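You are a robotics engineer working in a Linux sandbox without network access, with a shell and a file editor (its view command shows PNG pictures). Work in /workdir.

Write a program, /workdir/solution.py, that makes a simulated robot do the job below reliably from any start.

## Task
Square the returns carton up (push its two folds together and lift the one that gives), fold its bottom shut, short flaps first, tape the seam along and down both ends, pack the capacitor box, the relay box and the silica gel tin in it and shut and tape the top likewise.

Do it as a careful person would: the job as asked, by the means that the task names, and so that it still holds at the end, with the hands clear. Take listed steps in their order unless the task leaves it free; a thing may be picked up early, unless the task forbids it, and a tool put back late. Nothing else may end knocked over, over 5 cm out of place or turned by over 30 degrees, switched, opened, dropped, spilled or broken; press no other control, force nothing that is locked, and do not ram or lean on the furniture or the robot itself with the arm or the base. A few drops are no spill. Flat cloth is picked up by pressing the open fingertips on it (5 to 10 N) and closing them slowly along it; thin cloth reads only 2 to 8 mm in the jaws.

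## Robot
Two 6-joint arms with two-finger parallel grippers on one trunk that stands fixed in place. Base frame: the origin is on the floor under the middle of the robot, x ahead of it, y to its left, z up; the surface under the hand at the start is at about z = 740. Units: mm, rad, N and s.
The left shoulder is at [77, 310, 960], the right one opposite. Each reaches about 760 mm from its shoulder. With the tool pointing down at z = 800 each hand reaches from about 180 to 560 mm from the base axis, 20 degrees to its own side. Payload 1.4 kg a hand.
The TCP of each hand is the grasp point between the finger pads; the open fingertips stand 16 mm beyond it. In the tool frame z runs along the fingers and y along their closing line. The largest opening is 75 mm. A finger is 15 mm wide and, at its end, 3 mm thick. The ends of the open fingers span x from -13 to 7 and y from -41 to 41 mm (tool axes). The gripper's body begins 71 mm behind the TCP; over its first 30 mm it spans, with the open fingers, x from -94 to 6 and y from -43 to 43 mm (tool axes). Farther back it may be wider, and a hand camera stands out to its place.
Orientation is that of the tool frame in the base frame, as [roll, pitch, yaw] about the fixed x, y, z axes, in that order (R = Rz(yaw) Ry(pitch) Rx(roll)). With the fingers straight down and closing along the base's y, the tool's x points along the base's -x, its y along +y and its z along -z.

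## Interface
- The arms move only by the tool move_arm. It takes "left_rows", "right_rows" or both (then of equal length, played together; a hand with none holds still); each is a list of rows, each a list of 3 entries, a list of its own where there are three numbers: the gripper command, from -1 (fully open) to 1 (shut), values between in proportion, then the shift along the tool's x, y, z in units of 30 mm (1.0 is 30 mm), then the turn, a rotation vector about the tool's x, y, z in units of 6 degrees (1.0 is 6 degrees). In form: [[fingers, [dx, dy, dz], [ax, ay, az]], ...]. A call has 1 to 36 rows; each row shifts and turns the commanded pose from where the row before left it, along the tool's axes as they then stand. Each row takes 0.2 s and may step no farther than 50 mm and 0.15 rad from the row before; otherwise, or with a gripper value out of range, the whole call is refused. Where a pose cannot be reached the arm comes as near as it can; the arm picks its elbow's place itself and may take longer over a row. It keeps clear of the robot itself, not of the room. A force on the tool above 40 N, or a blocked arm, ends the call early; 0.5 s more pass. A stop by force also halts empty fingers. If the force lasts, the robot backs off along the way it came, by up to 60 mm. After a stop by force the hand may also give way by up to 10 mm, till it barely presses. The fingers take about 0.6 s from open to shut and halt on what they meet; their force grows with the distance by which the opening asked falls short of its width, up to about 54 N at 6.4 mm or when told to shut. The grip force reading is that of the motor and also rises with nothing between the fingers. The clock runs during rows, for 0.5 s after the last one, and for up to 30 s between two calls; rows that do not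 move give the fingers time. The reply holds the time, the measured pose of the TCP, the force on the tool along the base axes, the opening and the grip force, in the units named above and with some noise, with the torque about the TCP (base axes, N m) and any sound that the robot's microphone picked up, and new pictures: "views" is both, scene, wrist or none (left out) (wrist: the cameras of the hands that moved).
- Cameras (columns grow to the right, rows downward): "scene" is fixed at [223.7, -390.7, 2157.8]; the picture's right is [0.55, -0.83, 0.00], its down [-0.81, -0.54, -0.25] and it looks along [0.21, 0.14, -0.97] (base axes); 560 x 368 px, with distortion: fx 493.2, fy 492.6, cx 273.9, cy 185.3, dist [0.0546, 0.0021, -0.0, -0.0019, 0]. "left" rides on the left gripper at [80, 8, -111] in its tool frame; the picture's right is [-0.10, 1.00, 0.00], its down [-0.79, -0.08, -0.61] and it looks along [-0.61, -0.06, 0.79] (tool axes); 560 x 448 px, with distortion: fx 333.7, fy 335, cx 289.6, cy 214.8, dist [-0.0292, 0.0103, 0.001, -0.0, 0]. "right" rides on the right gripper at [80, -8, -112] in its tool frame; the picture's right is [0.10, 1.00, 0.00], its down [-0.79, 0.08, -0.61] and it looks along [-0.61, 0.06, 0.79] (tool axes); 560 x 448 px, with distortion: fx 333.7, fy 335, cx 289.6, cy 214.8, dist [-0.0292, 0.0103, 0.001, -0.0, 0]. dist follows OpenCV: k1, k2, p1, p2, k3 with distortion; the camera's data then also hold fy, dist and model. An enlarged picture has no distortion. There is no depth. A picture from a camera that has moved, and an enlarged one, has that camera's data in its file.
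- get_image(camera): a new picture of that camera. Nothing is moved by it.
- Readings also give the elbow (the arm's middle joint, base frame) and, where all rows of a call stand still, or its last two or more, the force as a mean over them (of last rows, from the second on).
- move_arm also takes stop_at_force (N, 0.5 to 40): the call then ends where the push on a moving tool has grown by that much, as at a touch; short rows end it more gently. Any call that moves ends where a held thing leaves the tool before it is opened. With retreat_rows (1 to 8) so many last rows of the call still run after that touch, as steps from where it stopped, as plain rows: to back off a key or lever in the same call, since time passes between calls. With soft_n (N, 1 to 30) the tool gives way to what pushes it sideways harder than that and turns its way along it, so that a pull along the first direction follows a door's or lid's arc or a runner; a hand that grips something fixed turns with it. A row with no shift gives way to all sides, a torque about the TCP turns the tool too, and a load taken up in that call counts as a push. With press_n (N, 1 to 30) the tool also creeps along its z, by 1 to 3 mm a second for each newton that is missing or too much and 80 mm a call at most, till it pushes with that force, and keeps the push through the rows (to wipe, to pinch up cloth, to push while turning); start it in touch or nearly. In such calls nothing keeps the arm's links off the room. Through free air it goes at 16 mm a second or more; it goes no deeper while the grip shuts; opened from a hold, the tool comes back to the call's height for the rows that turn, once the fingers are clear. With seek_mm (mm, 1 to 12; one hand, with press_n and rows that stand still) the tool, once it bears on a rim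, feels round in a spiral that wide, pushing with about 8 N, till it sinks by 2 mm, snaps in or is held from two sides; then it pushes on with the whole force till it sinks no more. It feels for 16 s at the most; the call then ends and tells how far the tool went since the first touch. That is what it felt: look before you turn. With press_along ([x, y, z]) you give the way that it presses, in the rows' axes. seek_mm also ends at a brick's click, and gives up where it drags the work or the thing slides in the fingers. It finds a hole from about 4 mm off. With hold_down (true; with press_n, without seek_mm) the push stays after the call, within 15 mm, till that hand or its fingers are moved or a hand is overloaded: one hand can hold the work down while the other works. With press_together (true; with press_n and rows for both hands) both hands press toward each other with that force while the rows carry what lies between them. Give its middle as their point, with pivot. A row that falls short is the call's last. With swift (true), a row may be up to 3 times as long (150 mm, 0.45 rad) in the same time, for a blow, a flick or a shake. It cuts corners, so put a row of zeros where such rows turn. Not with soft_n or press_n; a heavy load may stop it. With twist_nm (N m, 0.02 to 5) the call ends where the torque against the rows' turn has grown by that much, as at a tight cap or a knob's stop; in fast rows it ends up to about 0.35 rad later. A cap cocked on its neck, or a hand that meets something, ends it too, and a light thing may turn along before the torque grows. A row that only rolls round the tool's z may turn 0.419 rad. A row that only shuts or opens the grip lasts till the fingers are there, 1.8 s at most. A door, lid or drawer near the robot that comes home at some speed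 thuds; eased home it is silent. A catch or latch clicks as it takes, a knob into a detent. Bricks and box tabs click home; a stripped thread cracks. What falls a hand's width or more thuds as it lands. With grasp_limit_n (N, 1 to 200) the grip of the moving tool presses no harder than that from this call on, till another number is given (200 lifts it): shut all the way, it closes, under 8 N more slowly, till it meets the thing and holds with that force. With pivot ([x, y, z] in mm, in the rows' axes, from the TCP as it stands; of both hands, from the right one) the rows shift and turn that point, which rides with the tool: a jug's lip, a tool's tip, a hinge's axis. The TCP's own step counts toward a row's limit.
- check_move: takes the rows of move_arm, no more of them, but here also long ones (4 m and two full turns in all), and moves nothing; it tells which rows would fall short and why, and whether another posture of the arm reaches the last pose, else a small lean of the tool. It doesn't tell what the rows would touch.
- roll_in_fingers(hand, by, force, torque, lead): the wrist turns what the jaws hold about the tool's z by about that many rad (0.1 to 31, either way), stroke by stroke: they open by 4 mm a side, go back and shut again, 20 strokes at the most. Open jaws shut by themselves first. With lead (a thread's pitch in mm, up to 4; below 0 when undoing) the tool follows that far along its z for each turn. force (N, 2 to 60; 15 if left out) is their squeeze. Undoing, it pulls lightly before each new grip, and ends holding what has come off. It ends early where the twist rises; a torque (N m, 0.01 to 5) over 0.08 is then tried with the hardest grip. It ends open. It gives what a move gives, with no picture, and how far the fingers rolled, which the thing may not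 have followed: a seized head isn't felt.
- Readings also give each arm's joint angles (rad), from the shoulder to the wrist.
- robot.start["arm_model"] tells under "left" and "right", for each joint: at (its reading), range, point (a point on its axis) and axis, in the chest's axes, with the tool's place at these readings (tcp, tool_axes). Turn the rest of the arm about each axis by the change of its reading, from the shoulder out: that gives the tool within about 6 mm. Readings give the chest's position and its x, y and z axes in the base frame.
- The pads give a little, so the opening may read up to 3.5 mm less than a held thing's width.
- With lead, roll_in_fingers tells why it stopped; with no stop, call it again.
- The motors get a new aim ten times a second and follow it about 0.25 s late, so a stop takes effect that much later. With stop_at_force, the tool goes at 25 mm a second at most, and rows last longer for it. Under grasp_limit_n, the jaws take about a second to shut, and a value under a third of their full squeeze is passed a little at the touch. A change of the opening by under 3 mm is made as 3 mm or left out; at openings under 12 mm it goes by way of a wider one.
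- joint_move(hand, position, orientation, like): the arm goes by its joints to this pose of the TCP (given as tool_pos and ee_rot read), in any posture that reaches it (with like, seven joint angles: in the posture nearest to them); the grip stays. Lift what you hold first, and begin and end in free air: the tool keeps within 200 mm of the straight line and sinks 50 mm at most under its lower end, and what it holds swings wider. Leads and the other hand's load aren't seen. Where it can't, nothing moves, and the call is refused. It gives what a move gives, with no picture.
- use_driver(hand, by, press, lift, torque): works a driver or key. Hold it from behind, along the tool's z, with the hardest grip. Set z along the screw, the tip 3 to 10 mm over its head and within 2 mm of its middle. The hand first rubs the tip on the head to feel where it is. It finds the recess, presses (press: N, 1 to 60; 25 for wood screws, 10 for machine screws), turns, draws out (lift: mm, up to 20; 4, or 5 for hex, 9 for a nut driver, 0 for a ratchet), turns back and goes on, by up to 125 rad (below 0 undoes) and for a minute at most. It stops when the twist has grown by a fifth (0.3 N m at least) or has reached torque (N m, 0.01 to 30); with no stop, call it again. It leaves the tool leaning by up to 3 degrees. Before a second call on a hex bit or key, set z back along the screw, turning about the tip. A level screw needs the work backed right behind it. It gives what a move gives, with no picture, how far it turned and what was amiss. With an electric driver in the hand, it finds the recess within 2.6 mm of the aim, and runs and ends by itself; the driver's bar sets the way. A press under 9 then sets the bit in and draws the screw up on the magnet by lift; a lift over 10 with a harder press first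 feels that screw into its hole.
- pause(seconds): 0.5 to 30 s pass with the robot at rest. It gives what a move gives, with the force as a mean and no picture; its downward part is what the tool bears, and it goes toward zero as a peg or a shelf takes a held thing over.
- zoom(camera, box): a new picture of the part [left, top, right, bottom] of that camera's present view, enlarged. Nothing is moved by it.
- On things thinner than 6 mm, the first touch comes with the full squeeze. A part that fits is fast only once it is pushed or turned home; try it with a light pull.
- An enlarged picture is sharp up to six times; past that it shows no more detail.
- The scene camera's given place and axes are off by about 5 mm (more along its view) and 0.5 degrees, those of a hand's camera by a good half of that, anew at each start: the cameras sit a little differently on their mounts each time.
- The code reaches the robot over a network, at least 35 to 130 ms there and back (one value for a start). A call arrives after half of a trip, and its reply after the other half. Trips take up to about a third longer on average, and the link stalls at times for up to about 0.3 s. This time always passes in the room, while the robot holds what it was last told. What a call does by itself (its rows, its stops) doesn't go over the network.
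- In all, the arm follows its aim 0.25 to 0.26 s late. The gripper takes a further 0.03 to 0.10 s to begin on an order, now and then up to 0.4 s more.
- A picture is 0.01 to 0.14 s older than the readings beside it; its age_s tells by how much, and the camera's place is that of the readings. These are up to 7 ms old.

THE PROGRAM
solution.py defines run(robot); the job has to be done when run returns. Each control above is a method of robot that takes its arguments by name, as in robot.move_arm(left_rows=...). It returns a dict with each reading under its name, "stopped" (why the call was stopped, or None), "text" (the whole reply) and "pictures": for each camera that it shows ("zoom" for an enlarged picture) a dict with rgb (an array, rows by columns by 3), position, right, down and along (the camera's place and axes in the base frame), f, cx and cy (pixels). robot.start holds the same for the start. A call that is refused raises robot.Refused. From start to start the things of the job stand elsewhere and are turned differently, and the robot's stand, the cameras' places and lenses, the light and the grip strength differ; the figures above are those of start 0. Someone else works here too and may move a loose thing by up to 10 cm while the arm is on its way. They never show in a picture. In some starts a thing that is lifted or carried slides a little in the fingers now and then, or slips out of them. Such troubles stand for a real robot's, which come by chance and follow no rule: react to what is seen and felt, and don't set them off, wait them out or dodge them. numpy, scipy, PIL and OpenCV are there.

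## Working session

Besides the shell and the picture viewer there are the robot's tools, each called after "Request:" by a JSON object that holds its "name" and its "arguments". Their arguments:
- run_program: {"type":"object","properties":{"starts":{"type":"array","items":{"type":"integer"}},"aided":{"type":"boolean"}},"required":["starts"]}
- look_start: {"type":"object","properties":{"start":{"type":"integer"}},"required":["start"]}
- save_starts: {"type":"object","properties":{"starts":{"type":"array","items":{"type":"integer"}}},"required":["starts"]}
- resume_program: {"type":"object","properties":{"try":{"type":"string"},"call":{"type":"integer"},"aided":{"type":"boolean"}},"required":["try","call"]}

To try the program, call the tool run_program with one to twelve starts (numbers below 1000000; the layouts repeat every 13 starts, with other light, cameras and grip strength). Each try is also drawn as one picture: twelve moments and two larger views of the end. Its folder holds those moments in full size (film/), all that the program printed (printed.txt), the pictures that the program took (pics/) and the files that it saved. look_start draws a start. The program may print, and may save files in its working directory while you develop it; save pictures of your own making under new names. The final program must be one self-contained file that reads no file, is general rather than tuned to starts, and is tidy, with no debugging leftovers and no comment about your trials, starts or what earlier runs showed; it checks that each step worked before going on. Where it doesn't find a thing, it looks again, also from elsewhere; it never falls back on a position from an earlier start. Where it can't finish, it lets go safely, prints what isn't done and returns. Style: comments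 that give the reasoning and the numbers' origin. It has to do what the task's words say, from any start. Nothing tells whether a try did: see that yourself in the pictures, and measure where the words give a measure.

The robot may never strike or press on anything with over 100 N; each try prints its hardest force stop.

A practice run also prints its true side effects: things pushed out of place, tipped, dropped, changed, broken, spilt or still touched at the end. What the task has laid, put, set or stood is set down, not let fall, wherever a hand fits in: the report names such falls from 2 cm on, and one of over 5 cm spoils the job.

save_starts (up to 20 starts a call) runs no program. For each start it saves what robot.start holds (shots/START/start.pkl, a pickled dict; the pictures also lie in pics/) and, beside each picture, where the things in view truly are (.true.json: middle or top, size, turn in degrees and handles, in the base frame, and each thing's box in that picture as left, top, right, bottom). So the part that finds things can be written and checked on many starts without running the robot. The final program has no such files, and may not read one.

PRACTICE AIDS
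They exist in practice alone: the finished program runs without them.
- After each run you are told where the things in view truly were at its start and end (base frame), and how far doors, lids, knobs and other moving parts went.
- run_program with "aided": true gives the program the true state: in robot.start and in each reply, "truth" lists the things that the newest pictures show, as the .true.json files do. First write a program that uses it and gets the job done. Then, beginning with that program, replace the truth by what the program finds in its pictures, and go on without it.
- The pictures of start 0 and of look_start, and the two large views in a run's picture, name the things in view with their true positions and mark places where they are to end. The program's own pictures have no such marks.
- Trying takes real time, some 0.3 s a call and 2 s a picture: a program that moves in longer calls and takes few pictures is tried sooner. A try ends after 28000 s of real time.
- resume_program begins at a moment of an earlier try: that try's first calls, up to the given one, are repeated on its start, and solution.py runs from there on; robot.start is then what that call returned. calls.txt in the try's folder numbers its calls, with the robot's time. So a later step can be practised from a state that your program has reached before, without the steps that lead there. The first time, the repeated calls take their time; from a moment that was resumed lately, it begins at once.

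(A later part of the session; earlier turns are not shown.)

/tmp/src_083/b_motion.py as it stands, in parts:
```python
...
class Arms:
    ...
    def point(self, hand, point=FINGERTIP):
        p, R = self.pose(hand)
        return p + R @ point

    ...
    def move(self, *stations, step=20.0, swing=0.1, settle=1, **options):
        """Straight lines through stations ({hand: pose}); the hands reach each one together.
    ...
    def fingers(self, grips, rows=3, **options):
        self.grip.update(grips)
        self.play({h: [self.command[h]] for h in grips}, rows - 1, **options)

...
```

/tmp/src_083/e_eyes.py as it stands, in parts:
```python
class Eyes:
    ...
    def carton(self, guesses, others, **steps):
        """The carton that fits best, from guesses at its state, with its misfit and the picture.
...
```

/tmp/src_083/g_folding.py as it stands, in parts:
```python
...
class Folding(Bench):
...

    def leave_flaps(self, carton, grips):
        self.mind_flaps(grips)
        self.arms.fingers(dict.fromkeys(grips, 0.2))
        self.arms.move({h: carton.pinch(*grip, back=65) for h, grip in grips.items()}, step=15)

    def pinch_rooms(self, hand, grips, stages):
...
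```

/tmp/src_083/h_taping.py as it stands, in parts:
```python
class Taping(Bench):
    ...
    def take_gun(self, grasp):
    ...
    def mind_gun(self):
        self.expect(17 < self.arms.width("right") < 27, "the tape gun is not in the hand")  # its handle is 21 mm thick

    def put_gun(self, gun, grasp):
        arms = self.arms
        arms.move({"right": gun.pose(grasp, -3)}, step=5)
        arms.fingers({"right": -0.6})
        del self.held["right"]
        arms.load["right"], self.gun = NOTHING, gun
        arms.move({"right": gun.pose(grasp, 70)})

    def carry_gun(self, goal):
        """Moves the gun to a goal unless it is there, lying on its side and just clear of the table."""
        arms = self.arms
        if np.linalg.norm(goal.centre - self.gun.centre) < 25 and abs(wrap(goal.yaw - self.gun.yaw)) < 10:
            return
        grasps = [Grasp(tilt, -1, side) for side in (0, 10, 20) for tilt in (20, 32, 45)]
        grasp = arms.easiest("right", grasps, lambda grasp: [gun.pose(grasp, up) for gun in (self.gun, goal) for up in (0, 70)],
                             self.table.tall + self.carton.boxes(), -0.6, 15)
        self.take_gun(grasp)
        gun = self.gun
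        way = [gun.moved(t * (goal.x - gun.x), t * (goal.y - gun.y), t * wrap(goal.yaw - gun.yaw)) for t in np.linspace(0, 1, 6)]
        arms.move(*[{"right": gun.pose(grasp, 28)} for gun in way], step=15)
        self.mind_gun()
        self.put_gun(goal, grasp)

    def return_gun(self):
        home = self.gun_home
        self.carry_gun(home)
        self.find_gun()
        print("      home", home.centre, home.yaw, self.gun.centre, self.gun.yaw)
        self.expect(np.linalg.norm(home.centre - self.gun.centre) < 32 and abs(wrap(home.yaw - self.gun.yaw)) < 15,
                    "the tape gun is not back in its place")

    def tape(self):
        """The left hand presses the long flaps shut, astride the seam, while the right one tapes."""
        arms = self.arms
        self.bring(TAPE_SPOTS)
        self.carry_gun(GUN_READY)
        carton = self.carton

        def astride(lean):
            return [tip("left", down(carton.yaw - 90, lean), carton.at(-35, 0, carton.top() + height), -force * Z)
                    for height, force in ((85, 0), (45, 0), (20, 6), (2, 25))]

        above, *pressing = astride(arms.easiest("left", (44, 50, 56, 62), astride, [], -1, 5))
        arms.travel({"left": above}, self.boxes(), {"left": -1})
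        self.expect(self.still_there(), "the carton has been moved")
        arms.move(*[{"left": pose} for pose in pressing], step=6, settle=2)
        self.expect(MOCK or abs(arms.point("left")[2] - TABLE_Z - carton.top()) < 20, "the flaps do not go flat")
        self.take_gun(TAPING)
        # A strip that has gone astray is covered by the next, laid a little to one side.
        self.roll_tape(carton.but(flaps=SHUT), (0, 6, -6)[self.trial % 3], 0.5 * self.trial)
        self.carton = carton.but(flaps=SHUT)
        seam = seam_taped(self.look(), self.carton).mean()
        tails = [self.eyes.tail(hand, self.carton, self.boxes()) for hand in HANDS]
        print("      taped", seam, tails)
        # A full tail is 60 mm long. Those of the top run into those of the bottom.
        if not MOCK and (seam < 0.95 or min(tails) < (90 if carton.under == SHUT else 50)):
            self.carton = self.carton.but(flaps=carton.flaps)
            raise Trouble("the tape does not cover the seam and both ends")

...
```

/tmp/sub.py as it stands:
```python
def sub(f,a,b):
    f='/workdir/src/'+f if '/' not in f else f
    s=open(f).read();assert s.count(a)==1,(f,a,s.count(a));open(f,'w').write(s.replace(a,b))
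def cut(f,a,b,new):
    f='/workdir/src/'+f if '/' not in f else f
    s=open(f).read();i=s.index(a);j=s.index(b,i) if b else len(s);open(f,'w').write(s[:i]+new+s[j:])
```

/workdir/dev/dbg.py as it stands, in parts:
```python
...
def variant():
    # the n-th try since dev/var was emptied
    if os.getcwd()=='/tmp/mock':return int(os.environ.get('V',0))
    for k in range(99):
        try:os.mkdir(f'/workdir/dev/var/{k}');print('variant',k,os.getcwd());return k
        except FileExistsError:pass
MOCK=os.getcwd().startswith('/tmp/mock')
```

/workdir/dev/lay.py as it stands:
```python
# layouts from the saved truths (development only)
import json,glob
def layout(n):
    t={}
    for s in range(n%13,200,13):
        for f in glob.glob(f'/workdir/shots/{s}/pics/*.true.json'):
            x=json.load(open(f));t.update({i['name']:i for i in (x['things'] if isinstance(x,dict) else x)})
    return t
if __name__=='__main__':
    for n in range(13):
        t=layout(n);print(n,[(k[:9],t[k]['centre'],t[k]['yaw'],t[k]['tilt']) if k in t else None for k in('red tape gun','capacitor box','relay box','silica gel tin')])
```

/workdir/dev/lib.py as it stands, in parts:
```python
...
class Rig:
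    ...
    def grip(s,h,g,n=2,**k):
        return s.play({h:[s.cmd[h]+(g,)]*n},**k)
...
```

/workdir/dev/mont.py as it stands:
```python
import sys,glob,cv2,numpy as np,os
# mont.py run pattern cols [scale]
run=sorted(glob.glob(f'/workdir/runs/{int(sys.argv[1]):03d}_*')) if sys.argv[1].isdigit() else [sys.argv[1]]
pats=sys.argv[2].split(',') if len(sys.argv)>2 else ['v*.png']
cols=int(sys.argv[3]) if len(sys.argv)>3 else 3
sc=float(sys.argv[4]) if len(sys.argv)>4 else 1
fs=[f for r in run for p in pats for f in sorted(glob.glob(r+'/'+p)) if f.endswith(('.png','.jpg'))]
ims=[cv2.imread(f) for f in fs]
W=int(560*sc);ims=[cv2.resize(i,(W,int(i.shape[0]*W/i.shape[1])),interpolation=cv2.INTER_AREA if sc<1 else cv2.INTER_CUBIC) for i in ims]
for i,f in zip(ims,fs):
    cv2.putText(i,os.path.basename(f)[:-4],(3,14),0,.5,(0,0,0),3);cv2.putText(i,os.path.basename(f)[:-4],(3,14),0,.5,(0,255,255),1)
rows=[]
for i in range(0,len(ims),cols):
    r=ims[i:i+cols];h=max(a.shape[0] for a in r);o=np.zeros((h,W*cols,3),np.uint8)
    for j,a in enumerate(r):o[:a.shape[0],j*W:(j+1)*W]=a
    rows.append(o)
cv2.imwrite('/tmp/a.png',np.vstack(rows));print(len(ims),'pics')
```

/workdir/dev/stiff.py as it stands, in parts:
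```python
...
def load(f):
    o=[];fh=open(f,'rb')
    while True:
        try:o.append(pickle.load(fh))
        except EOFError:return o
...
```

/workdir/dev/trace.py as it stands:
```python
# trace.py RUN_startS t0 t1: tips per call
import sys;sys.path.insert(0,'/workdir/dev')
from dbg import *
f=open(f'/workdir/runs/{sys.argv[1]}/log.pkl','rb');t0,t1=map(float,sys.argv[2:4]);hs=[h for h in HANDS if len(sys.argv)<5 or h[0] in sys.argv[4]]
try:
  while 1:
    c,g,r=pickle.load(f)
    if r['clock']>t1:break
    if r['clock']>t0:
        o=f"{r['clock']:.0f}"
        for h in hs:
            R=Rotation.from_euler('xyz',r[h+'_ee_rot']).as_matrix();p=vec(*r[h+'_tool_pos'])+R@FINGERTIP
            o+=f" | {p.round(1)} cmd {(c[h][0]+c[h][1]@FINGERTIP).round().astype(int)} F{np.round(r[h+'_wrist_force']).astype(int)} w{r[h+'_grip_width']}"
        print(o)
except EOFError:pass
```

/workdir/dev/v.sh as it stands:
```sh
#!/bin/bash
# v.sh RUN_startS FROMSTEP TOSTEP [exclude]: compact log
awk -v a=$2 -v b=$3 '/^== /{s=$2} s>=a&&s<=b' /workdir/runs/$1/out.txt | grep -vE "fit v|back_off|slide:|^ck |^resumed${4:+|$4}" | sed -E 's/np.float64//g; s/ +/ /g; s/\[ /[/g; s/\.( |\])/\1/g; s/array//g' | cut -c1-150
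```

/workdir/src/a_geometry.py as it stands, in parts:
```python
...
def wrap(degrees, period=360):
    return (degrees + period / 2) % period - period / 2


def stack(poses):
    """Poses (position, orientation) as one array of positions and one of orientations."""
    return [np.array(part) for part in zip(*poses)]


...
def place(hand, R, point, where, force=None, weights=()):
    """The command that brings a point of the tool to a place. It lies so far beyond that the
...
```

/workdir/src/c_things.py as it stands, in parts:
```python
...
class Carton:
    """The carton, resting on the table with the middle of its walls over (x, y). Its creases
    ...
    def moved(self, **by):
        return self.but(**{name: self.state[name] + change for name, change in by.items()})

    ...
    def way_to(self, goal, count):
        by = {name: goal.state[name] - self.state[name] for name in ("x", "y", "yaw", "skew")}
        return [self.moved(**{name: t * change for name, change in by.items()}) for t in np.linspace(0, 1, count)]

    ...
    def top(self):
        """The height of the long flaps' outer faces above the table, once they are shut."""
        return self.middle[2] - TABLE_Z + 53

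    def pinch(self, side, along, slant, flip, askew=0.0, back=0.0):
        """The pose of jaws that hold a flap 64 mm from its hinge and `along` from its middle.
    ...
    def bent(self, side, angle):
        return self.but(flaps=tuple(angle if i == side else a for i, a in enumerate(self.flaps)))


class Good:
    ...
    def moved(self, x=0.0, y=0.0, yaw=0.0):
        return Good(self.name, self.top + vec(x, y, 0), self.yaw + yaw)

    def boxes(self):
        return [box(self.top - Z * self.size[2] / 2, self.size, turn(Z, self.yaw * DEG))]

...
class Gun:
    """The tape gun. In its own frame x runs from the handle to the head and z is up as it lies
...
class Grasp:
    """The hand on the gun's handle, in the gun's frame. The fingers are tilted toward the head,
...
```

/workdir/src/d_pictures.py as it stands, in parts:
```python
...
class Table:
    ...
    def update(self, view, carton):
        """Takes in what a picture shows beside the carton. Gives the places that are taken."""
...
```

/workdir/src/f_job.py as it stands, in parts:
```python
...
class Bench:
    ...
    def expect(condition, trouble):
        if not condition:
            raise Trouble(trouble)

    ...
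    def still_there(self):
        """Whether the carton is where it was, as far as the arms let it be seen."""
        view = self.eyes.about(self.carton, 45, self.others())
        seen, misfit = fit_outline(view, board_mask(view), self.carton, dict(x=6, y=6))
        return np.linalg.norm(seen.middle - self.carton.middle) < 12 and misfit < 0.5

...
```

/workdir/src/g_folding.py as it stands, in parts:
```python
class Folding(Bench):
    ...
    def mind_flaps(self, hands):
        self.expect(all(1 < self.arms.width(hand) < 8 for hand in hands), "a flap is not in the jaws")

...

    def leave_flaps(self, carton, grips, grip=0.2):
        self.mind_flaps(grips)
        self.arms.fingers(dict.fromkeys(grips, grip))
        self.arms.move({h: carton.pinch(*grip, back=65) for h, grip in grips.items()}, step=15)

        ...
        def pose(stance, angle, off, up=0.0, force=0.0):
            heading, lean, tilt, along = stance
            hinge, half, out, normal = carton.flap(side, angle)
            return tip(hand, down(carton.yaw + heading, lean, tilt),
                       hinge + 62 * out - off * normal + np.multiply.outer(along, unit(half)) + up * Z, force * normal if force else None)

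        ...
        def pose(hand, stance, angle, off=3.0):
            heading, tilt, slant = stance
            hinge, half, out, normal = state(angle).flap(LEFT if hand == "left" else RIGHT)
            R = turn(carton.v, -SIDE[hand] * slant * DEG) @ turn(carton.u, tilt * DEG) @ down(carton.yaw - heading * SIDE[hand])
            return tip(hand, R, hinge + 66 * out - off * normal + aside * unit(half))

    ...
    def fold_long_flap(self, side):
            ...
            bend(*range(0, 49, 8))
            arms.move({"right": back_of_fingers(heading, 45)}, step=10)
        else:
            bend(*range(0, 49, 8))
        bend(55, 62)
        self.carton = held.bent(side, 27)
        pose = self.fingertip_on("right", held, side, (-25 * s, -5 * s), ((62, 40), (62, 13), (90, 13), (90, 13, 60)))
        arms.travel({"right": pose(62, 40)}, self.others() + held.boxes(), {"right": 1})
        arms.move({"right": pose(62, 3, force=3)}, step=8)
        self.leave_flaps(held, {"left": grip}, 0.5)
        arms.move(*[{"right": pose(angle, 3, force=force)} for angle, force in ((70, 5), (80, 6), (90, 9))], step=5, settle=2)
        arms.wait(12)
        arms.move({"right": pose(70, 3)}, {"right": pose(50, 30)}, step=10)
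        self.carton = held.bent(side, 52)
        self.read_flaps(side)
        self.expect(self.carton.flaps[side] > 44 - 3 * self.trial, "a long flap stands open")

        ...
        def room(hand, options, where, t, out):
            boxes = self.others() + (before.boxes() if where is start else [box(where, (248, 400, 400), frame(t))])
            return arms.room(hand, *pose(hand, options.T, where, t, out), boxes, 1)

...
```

```bash
cd /workdir; dev/v.sh 086_start88 5 7 | tail -n +111 | grep -v ' look t' | head -120
```

```text
 T KBF=34 [333 -126 876] y3 t90 mid=[420 -125] LBF=83 LW=88 RBF=89
 T KBF=34 [333 -126 876] y3 t90 mid=[420 -125] LBF=83 LW=88 RBF=89
 folded 2 1.8 34
 shove C(450,-190,y5,p90,s86) -> C(450,-190,y5,p90,s86) [(([-124., 0., 151]), ([0.8, 0 , -0.6])), (([124., 0., 151]), ([-0.7, 0.4, -0.6]))]
 T KBF=34 [358 -196 876] y7 t90 mid=[445 -189] LBF=83 LW=88 RBF=89
 take_flaps:124 t=689 | l [490 -103 978] e=[0 1 0] F=[-2 1 0] w=56.8
 take_flaps:125 t=692 | l [490 -102 977] e=[0 2 -1] F=[0 -1 1] w=2.7
 bend:336 t=695 | l [479 -103 969] e=[0 2 0] F=[2 -1 1] w=2.7
 T KBF=49 [363 -193 877] y6 t88 mid=[450 -187] LBF=85 LW=88 RBF=89
 bend:336 t=696 | l [470 -105 959] e=[-1 1 2] F=[0 0 2] w=2.7
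 T KBF=62 [361 -194 877] y5 t87 mid=[448 -190] LBF=87 LW=88 RBF=89
 grip right 2 [-90 -3 18 -25] 30.0 0.04 0.69
 fold_long_flap:358 t=706 | r [486 -216 955] e=[5 3 0] F=[-2 -1 0]
 T KBF=62 [361 -194 876] y6 t88 mid=[448 -188] LBF=87 LW=88 RBF=89
 leave_flaps:138 t=707 | l [471 -105 958] e=[0 2 2] F=[0 -1 0] w=18.7
 leave_flaps:139 t=709 | l [449 -46 968] e=[1 0 4] F=[1 -1 -1] w=18.7
 fold_long_flap:360 t=712 | r [492 -219 931] e=[21 7 11] F=[2 1 5]
 T KBF=43 [318 -159 876] y7 t90 mid=[405 -152] LBF=84 LW=88 RBF=89
 fold_long_flap:362 t=727 | r [511 -213 987] e=[0 1 -2] F=[-1 0 -1]
 T KBF=43 [310 -152 876] y4 t90 mid=[397 -149] LBF=84 LW=88 RBF=89
 T KBF=34 [337 -131 876] y5 t90 mid=[424 -127] LBF=83 LW=88 RBF=88
 folded 2 1.7 34
== 6 fold the bottom's near flap call=327 t=733 real=688 cpu=49
 shove C(450,-190,y5,p90,s87) -> C(450,-190,y5,p90,s87) [(([-124., 0., 151]), ([0.8, 0 , -0.6])), (([124., 0., 151]), ([-0.7, 0.4, -0.6]))]
 T KBF=34 [358 -196 876] y7 t90 mid=[445 -189] LBF=83 LW=88 RBF=88
 take_flaps:124 t=763 | l [351 -110 989] e=[-2 1 0] F=[-2 2 1] w=56.4
 take_flaps:125 t=766 | l [352 -110 989] e=[-1 0 0] F=[0 1 0] w=2.7
 bend:336 t=770 | l [412 -107 986] e=[13 -3 16] F=[-2 1 5] w=3.1
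 T KBF=28 KTF=5 [376 -202 886] y7 t91 mid=[462 -192] FBF=36 LBF=86 LW=90 RBF=86
 bend:336 t=771 | l [411 -104 966] e=[4 -1 9] F=[-1 1 4] w=2.7
 T KBF=28 [366 -201 881] y6 t90 mid=[453 -193] FBF=54 LBF=88 LW=89 RBF=87
 grip right 0 [-30 24 18 25] 38.0 0.0 1.0
 fold_long_flap:358 t=778 | r [420 -214 959] e=[0 2 2] F=[-2 -1 4]
 T KBF=28 [370 -201 880] y8 t90 mid=[456 -191] FBF=56 LBF=88 LW=89 RBF=87
 leave_flaps:138 t=780 | l [409 -103 960] e=[2 0 3] F=[-1 1 1] w=18.7
 leave_flaps:139 t=782 | l [417 -39 965] e=[2 1 1] F=[2 0 0] w=18.7
 fold_long_flap:360 t=785 | r [434 -212 930] e=[14 7 8] F=[2 0 6]
 T KBF=28 [378 -191 876] y7 t90 mid=[465 -182] FBF=86 LBF=90 LW=89 RBF=89
 fold_long_flap:362 t=800 | r [394 -217 988] e=[-1 1 -2] F=[0 1 -1]
 T KBF=28 [376 -191 876] y7 t90 mid=[463 -182] FBF=51 LBF=88 LW=89 RBF=87
 T KBF=28 [376 -191 876] y7 t90 mid=[463 -182] FBF=51 LBF=88 LW=89 RBF=87
 folded 0 2.7 58
== 7 tape the bottom call=360 t=805 real=796 cpu=56
 shove C(450,-180,y39,p90,s88) -> C(450,-180,y39,p90,s88) [(([-124., 0., 151]), ([0.8, 0 , -0.6])), (([124., 0., 151]), ([-0.6, 0.7, -0.4]))]
 T KBF=28 [376 -234 876] y40 t90 mid=[444 -179] FBF=51 LBF=88 LW=89 RBF=87
 take_gun:15 t=837 | r [431 -524 801] e=[-2 2 0] F=[-1 0 2] w=60.2
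 take_gun:16 t=840 | r [432 -526 761] e=[-1 0 0] F=[0 0 1] w=60.2
 take_gun:17 t=841 | r [431 -524 751] e=[-2 2 0] F=[-1 1 0] w=60.2
 take_gun:18 t=843 | r [432 -524 751] e=[-1 2 0] F=[-1 0 2] w=21.8
 take_gun:20 t=844 | r [421 -520 773] e=[-12 6 -6] F=[0 0 -5] w=21.8
 carry_gun:45 t=848 | r [404 -586 778] e=[-4 -4 -2] F=[-2 2 -4] w=21.8
WARN hits right -3 ball 40 row 6 of 7
 put_gun:28 t=851 | r [408 -581 753] e=[0 1 3] F=[0 -1 5] w=21.8
WARN hits right -3 ball 40 row 0 of 1
 put_gun:29 t=852 | r [408 -581 753] e=[0 1 3] F=[-1 0 1] w=59.8
 put_gun:32 t=854 | r [409 -581 822] e=[0 1 -1] F=[1 1 0] w=59.8
 tape:71 t=865 | l [417 -150 919] e=[11 -24 35] F=[-4 9 24]
 T KBF=35 [404 -202 876] y35 t90 mid=[476 -153] FBF=51 LBF=89 LW=89 RBF=87
 take_gun:15 t=874 | r [413 -567 801] e=[-1 2 -1] F=[1 -2 0] w=59.8
 take_gun:16 t=877 | r [413 -568 763] e=[-1 1 1] F=[0 0 -1] w=59.8
 take_gun:17 t=878 | r [413 -568 753] e=[-1 1 0] F=[-3 4 1] w=59.8
 take_gun:18 t=880 | r [414 -569 753] e=[0 0 1] F=[0 0 1] w=21.8
 take_gun:20 t=882 | r [409 -573 774] e=[-5 -3 -7] F=[0 -1 -5] w=21.8
 [172 -64 -8] short [8 1 -3] F [1 -0 1] trim [0 0 0] err [0 0 0] 0
 [146 -64 -8] short [-2 -0 1] F [2 2 1] trim [8 1 -3] err [0 19 0] 0
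 [136 -64 -8] short [9 -5 -5] F [5 0 1] trim [8 1 -3] err [0 19 0] 0
 [136 -62 -8] short [4 -3 -4] F [5 -0 -1] trim [8 -3 -6] err [-6 19 0] 0
 [136 -50 -8] short [1 -2 -1] F [5 0 -2] trim [8 -6 -8] err [-9 19 0] 0
 [136 -38 -8] short [0 -0 -0] F [5 0 -1] trim [8 -7 -8] err [-9 19 0] 0
 [136 -26 -8] short [0 -0 0] F [3 -0 -1] trim [8 -8 -8] err [-10 19 0] 0
 [136 -64 -8] short [1 0 -2] F [7 -0 2] trim [8 -8 -8] err [-10 19 0] 0
 [136 -62 -8] short [0 0 0] F [6 -0 0] trim [8 -8 -9] err [-11 19 0] 0
 [136 -50 -8] short [0 -1 -0] F [5 1 -1] trim [8 -7 -9] err [-11 19 0] 0
 [136 -38 -8] short [1 -1 -0] F [5 0 -1] trim [8 -8 -9] err [-11 19 0] 0
 [136 -26 -8] short [-0 0 -1] F [5 0 -0] trim [8 -9 -9] err [-11 19 0] 0
 [136 -64 -8] short [1 0 -2] F [6 -0 1] trim [8 -9 -10] err [-11 19 0] 0
 [136 -62 -8] short [0 -0 1] F [7 1 2] trim [8 -9 -11] err [-12 19 0] 0
 [136 -50 -8] short [1 -0 1] F [7 1 0] trim [8 -9 -11] err [-12 19 0] 0
 [136 -38 -8] short [0 -1 1] F [6 0 -2] trim [8 -9 -11] err [-13 19 0] 0
 [136 -26 -8] short [0 -1 1] F [6 -0 -2] trim [8 -10 -10] err [-13 19 0] 0
 [136 -14 -8] short [4 -2 -5] F [7 1 3] trim [8 -11 -10] err [-13 19 0] 0
 [136 -3 -8] short [68 15 -9] F [0 1 -3] trim [8 -12 -12] err [-15 19 0] 0
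Trying to tape the bottom: the roller has lost its way on the carton.
WARN hits right -1 ball 40 row 8 of 9
 put_gun:28 t=946 | r [420 -566 757] e=[6 2 7] F=[-2 -3 5] w=21.8
WARN hits right -1 ball 40 row 0 of 1
 put_gun:29 t=947 | r [416 -568 752] e=[2 1 2] F=[0 0 0] w=59.8
 put_gun:32 t=949 | r [417 -567 821] e=[2 2 -1] F=[0 0 0] w=59.8
 T KBF=32 [395 -210 876] y31 t90 mid=[470 -166] FBF=51 LBF=88 LW=89 RBF=87
 shove C(450,-180,y39,p90,s89) -> C(450,-180,y39,p90,s89) [(([-124., -67., 151]), ([0.8, 0 , -0.6])), (([124., -67., 151]), ([-0.6, 0.7, -0.4]))]
 T KBF=32 [380 -235 876] y38 t90 mid=[449 -182] FBF=50 LBF=88 LW=89 RBF=87
 tape:71 t=991 | l [444 -160 930] e=[33 -35 51] F=[-1 1 16]
 T KBF=83 [380 -235 876] y38 t90 mid=[449 -182] FBF=90 LBF=90 LW=90 RBF=90
 take_gun:15 t=999 | r [417 -564 799] e=[1 2 -1] F=[-1 0 1] w=59.8
 take_gun:16 t=1002 | r [416 -564 760] e=[0 1 0] F=[-1 1 1] w=59.8
 take_gun:17 t=1003 | r [417 -565 750] e=[1 0 0] F=[0 0 0] w=59.8
 take_gun:18 t=1005 | r [417 -565 750] e=[1 0 0] F=[-1 1 1] w=21.8
 take_gun:20 t=1006 | r [412 -568 771] e=[-4 -3 -8] F=[0 0 -6] w=21.8
 | stopped in row 9 (right hand): the held thing left the tool; the commanded pose is now the measured one
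Trying to tape the bottom: an arm was stopped on its way.
 T KBF=48 [381 -235 876] y38 t90 mid=[450 -182] FBF=53 LBF=88 LW=89 RBF=88
Trying to tape the bottom: a pose is out of the right arm's reach.
 T KBF=48 [381 -235 876] y38 t90 mid=[450 -182] FBF=53 LBF=88 LW=89 RBF=88
Trying to tape the bottom: a pose is out of the right arm's reach.
 T KBF=48 [381 -235 876] y38 t90 mid=[450 -182] FBF=53 LBF=88 LW=89 RBF=88
Trying to tape the bottom: a pose is out of the right arm's reach.
GAVE UP tape the bottom
 T KBF=48 [381 -235 876] y38 t90 mid=[450 -182] FBF=53 LBF=88 LW=89 RBF=88
END t=1050
 T end KBF=48 cap[579 131 769]y138t7 [381 -235 876] y38 t90 mid=[450 -182] FBF=53 LBF=88 LW=89 rel[448 200 766]y-92t0 RBF=88 sil[369 128 771]y-112t0
```

```bash
cd /workdir; for f in $(grep -l "held thing left" runs/*/out.txt); do awk -v f=${f#runs/} '/^==/{s=$2" "$3" "$4" "$5} /held thing left/{getline n; print substr(f,1,12), s, "|", substr($0,6,36), "|", substr(n,1,60)}' $f; done | cut -c1-170; echo; for f in $(grep -l "not in the hand" runs/*/out.txt); do echo $f $(grep -c "not in the hand" $f); done; dev/v.sh 081_start77 7 7 | grep -vE '^ \[|look t' | head -40
```

```text
071_start40/ 2 stand it up | stopped in row 14 (right hand): the  |   stand_up:179 STOP t=156 | r [ 403 -296 1038] e=[0 0 0] F=[
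083_start92/ 2 stand it up | stopped in row 27 (left hand): the h |   stand_up:217 STOP t=161 | l [ 504 -206  995] e=[0 0 0] F=[
086_start88/ 7 tape the bottom | stopped in row 9 (right hand): the h | Trying to tape the bottom: an arm was stopped on its way.

runs/081_start77/out.txt 5
== 7 tape the bottom call=140 t=308 real=410 cpu=21
 shove C(450,-180,y39,p90,s86) -> C(450,-180,y39,p90,s86) [(([-124., -67., 151]), ([0.8, 0 , -0.6])), (([124., -67., 151]), ([-0.6, 0.7, -0.4]))]
 T KBF=26 [375 -240 876] y43 t90 mid=[440 -182] FBF=52 LBF=88 LW=89 RBF=87
 take_gun:13 t=340 | r [553 -602 793] e=[25 0 36] F=[-9 0 34] w=59.8
 take_gun:14 t=342 | r [559 -604 792] e=[31 -2 35] F=[-5 3 27]
 take_gun:16 t=343 | r [554 -608 804] e=[27 -5 19] F=[4 -1 6]
Trying to tape the bottom: the tape gun is not in the hand.
 T KBF=26 [375 -240 876] y43 t90 mid=[440 -182] FBF=52 LBF=88 LW=89 RBF=87
 take_gun:13 t=362 | r [586 -611 792] e=[23 -1 36] F=[-8 -1 32] w=59.8
 take_gun:14 t=364 | r [568 -610 761] e=[6 1 5] F=[-2 2 2]
 take_gun:16 t=365 | r [563 -610 783] e=[2 1 0] F=[1 1 -1]
Trying to tape the bottom: the tape gun is not in the hand.
 T KBF=26 [375 -240 876] y43 t90 mid=[440 -182] FBF=52 LBF=88 LW=89 RBF=87
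 take_gun:13 t=380 | r [677 -661 828] e=[41 -22 66] F=[-2 1 18] w=59.2
 take_gun:14 t=382 | r [670 -658 814] e=[35 -19 52] F=[0 0 11]
 take_gun:16 t=384 | r [654 -651 816] e=[20 -12 28] F=[2 -1 4]
Trying to tape the bottom: the tape gun is not in the hand.
 T KBF=26 [375 -240 876] y43 t90 mid=[440 -182] FBF=52 LBF=88 LW=89 RBF=87
 take_gun:13 t=398 | r [670 -647 828] e=[42 -22 66] F=[-1 1 18] w=59.2
 take_gun:14 t=400 | r [663 -646 816] e=[35 -21 54] F=[0 0 13]
 take_gun:16 t=402 | r [647 -637 819] e=[20 -12 31] F=[1 0 8]
Trying to tape the bottom: the tape gun is not in the hand.
 T KBF=26 [375 -240 876] y43 t90 mid=[440 -182] FBF=52 LBF=88 LW=89 RBF=87
 take_gun:13 t=417 | r [680 -648 828] e=[41 -20 66] F=[-2 0 17] w=59.2
 take_gun:14 t=419 | r [673 -648 816] e=[35 -19 54] F=[0 -1 14]
 take_gun:16 t=420 | r [658 -640 819] e=[20 -11 31] F=[2 -1 7]
Trying to tape the bottom: the tape gun is not in the hand.
GAVE UP tape the bottom
 T KBF=26 [375 -240 876] y43 t90 mid=[440 -182] FBF=52 LBF=88 LW=89 gun[435 -140 -160] y-4 t0 RBF=87
END t=427
 T end KBF=26 cap[714 235 765]y-141t4 [375 -240 876] y43 t90 mid=[440 -182] FBF=52 LBF=88 LW=89 rel[562 146 766]y-67t0 RBF=87 sil[532 38 771]y135t20
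```

```bash
cd /workdir; ls runs/086_start88/film | tail -4; python3 dev/trace.py 086_start88 1003 1016 r; python3 dev/mont.py runs/086_start88 'film/1[01]*.png' 2 1.0; grep -h -i "gun" runs/*/printed.txt 2>/dev/null | head -3; ls runs/086_start88 | grep -v '^v0' 
```

```text
08_681s.png
09_805s.png
10_895s.png
11_1050s.png
1003 | [ 416.6 -564.9  750.4] cmd [ 416 -565  750] F[0 0 0] w59.8
1005 | [ 416.7 -565.4  750.4] cmd [ 416 -565  750] F[-1  1  1] w21.8
1006 | [ 411.6 -568.5  770.5] cmd [ 416 -565  778] F[ 0  0 -6] w21.8
1010 | [ 509.  -573.4  883.7] cmd [ 509 -573  884] F[ 1  0 -1] w0.0
1013 | [ 509.1 -573.4  883.7] cmd [ 509 -573  884] F[-1 -1  1] w0.0
2 pics
gun dict_keys(['stopped', 'text', '3.70 times; it has an f, cx and cy of its own', 'truth', 'pictures']) {'position': array([ 223.7, -390.7, 2157.8]), 'right': array([ 0.5544, -0.8322,  0.    ]), 'down': array([-0.8051, -0.5363, -0.2533]), 'along': array([ 0.2108,  0.1405, -0.9674]), 'f': 1827.2, 'cx': -184.6, 'cy': -201.7, 'age_s': 0.053, 'rgb': (369, 560, 3)}
gun2 dict_keys(['stopped', 'text', '6.16 times; it has an f, cx and cy of its own', 'truth', 'pictures']) {'position': array([ 223.7, -390.7, 2157.8]), 'right': array([ 0.5544, -0.8322,  0.    ]), 'down': array([-0.8051, -0.5363, -0.2533]), 'along': array([ 0.2108,  0.1405, -0.9674]), 'f': 3040.5, 'cx': -539.9, 'cy': -354.3, 'age_s': 0.086, 'rgb': (369, 560, 3)}
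[over gun] t=10.4 stop=None
calls.txt
ck_5.idx
ck_5.pkl
ck_6.idx
ck_6.pkl
ck_7.idx
ck_7.pkl
film
film.png
log.pkl
out.txt
pics
printed.txt
solution.py
```

```bash
cd /workdir; export OMP_NUM_THREADS=1; python3 - <<'E'
import sys; sys.path.insert(0,'dev')
from sub import *
sub('g_folding.py','''    def leave_flaps(self, carton, grips, grip=0.2):
        self.mind_flaps(grips)
        self.arms.fingers(dict.fromkeys(grips, grip))
        self.arms.move({h: carton.pinch(*grip, back=65) for h, grip in grips.items()}, step=15)''','''    def leave_flaps(self, carton, grips):
        self.mind_flaps(grips)
        self.arms.grip.update(dict.fromkeys(grips, 0.2))
        for back in (0, 65):
            self.arms.move({h: carton.pinch(*grip, back=back) for h, grip in grips.items()}, step=15, settle=2)''')
sub('g_folding.py','''        arms.move({"right": pose(62, 3, force=3)}, step=8)
        self.leave_flaps(held, {"left": grip}, 0.5)
        arms.move(*[{"right": pose(angle, 3, force=force)} for angle, force in ((70, 5), (80, 6), (90, 9))], step=5, settle=2)''','''        # The fingertip has to bear the flap before the jaws leave it, or they would drag the carton along.
        arms.move({"right": pose(62, 3)}, {"right": pose(64, 1, force=6)}, step=6, settle=2)
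        self.leave_flaps(held.bent(side, 58), {"left": grip})
        arms.move(*[{"right": pose(angle, 1, force=force)} for angle, force in ((72, 6), (81, 6), (90, 8))], step=5, settle=2)''')
sub('g_folding.py','''> 44 - 3 * self.trial, "a long''','''> 44 - self.trial, "a long''')
cut('h_taping.py','    def carry_gun','    def return_gun','''    def carry_gun(self, goal):
        """Moves the gun to a goal, lying on its side and just clear of the table. Where one grasp
        does not reach all the way, as after a slip, the gun is set down and taken anew."""
        options = vec(*itertools.product(range(-45, 46, 15), (-1, 1), range(-20, 21, 10)))
        grasps = [Grasp(*option) for option in options]
        for _ in range(5):
            gun = self.gun
            if np.linalg.norm(goal.centre - gun.centre) < 25 and abs(wrap(goal.yaw - gun.yaw)) < 10:
                return
            way = gun.way_to(goal)
            rooms = [self.arms.room("right", *stack(place.pose(grasp, up) for grasp in grasps), self.table.tall + self.carton.boxes()
                                    + place.boxes()[:2], -0.6) for place in way for up in (0, 70)]
            rooms = np.minimum.accumulate(rooms)[1::2].clip(max=12)
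            # The hand's camera sees the gun best when the fingers lean toward its head.
            worth = (rooms > 0) * np.arange(len(way))[:, None] * 10 + rooms - np.abs(options - vec(25, -1, 0)) @ vec(0.05, 1, 0.2)
            last, best = np.unravel_index(worth.argmax(), worth.shape)
            print("   grip", options[best], last, rooms[last, best])
            self.expect(last, "the tape gun is out of reach")
            self.take_gun(grasps[best])
            self.arms.move(*[{"right": place.pose(grasps[best], 28)} for place in self.gun.way_to(way[last])], step=15)
            self.mind_gun()
            self.put_gun(way[last], grasps[best])

''')
sub('c_things.py','''    def boxes(self):
        parts = ((33''','''    def way_to(self, goal):
        return [self.moved(t * (goal.x - self.x), t * (goal.y - self.y), t * wrap(goal.yaw - self.yaw)) for t in np.linspace(0, 1, 7)]

    def boxes(self):
        parts = ((33''')
sub('h_taping.py','''((85, 0), (45, 0), (20, 6), (2, 25))]''','''((85, 0), (45, 0), (20, 6), (5, 16), (2, 20))]''')
sub('h_taping.py','''        arms.move(*[{"left": pose} for pose in pressing], step=6, settle=2)
        self.expect(MOCK or abs(arms.point("left")[2] - TABLE_Z - carton.top()) < 20, "the flaps do not go flat")
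''','''        arms.move(*[{"left": pose} for pose in pressing[:-1]], step=6)
        arms.grip["left"] = -0.25  # nearer to the seam, the fingertips have more leverage
        arms.move({"left": pressing[-1]}, step=3, settle=2)
        height = arms.point("left")[2] - TABLE_Z - carton.top()
        self.expect(MOCK or -8 < height < 17 and self.still_there(), "the flaps do not go flat")
''')
E
cat > /tmp/t11.py <<'E'
import sys,os;sys.path.insert(0,'/workdir/dev')
from dbg import *
job=pickle.load(open(f'/workdir/runs/086_start88/ck_7.pkl','rb'))[0];job.carton=Carton(450,-180,39,flaps=(52,88,52,88))
class A(Exception):pass
def take(g):job.n+=1
job.take_gun=take;job.mind_gun=lambda:0;job.arms.move=lambda *a,**k:1
def put(g,gr):job.gun=g
job.put_gun=put
so=sys.stdout
for yaw in range(-60,181,40):
  o=f'{yaw:4d}:'
  for x,y in ((603,-545),(680,-545),(550,-680),(400,-700),(330,-520),(496,-468),(620,-420)):
    job.gun=Gun(x,y,yaw);job.n=0;sys.stdout=open('/dev/null','w')
    try:job.carry_gun(GUN_READY);r=job.n
    except Trouble:r='X%d'%job.n
    sys.stdout=so;o+=f' {r:>3}'
  print(o)
for g in (Gun(496,-468,-12),Gun(499,-525,-14),Gun(603,-545,112)):
    job.gun=g;job.carry_gun(GUN_READY);print('back');job.carry_gun(g)
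E
time python3 /tmp/t11.py
```

```text
 -60:   1   1   1   1   1   1  X0
 -20:   1   1   1   1   1   1   1
  20:   1   1   1   1   1   1   1
  60:  X0  X0  X0   1   1   1   1
 100:  X0  X0  X0   1   1   1   1
 140:  X0  X0  X0   1   1   1  X0
 180:  X0  X0  X0   1   1   1  X0
   grip [30. -1.  0.] 6 12.0
back
   grip [30. -1.  0.] 6 12.0
   grip [30. -1.  0.] 6 12.0
back
   grip [30. -1.  0.] 6 12.0
   grip [-30.   1.  20.] 0 -9.673739280032578Traceback (most recent call last):
  File "/tmp/t11.py", line 19, in <module>
    job.gun=g;job.carry_gun(GUN_READY);print('back');job.carry_gun(g)
              ~~~~~~~~~~~~~^^^^^^^^^^^
  File "/workdir/src/h_taping.py", line 51, in carry_gun
    self.expect(last, "the tape gun is out of reach")
    ~~~~~~~~~~~^^^^^^^^^^^^^^^^^^^^^^^^^^^^^^^^^^^^^^
  File "/workdir/src/f_job.py", line 27, in expect
    raise Trouble(trouble)
dbg.Trouble: the tape gun is out of reach

real	0m3.345s
user	0m3.259s
sys	0m0.059s
```

```bash
cd /workdir; cat solution.py; wc -l src/*.py; ls dev; cat har.py | head -120
```

```text
import sys; sys.path.insert(0,'/workdir/dev')
from har import *
def run(robot):
    WATCH.update(['twist','flare','fold_short_flaps','bend','fold_long_flap','tape','tip_over','put_good','take_good']);go(robot,last=7)
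   187 src/a_geometry.py
   221 src/b_motion.py
   186 src/c_things.py
   336 src/d_pictures.py
   167 src/e_eyes.py
   223 src/f_job.py
   429 src/g_folding.py
   180 src/h_taping.py
   133 src/i_packing.py
    84 src/j_job.py
  2146 total
__pycache__
ck.py
dbg.py
feas.py
geo.py
gn.py
har.py
kin.py
lay.py
lib.py
log.sh
maps.py
mock.py
mocks.sh
mont.py
o.sh
ov.sh
resume.txt
show.sh
sq.py
st.py
steps.py
stiff.py
sub.py
sum.py
tp.py
trace.py
up.py
v.sh
varcat: har.py: No such file or directory
```

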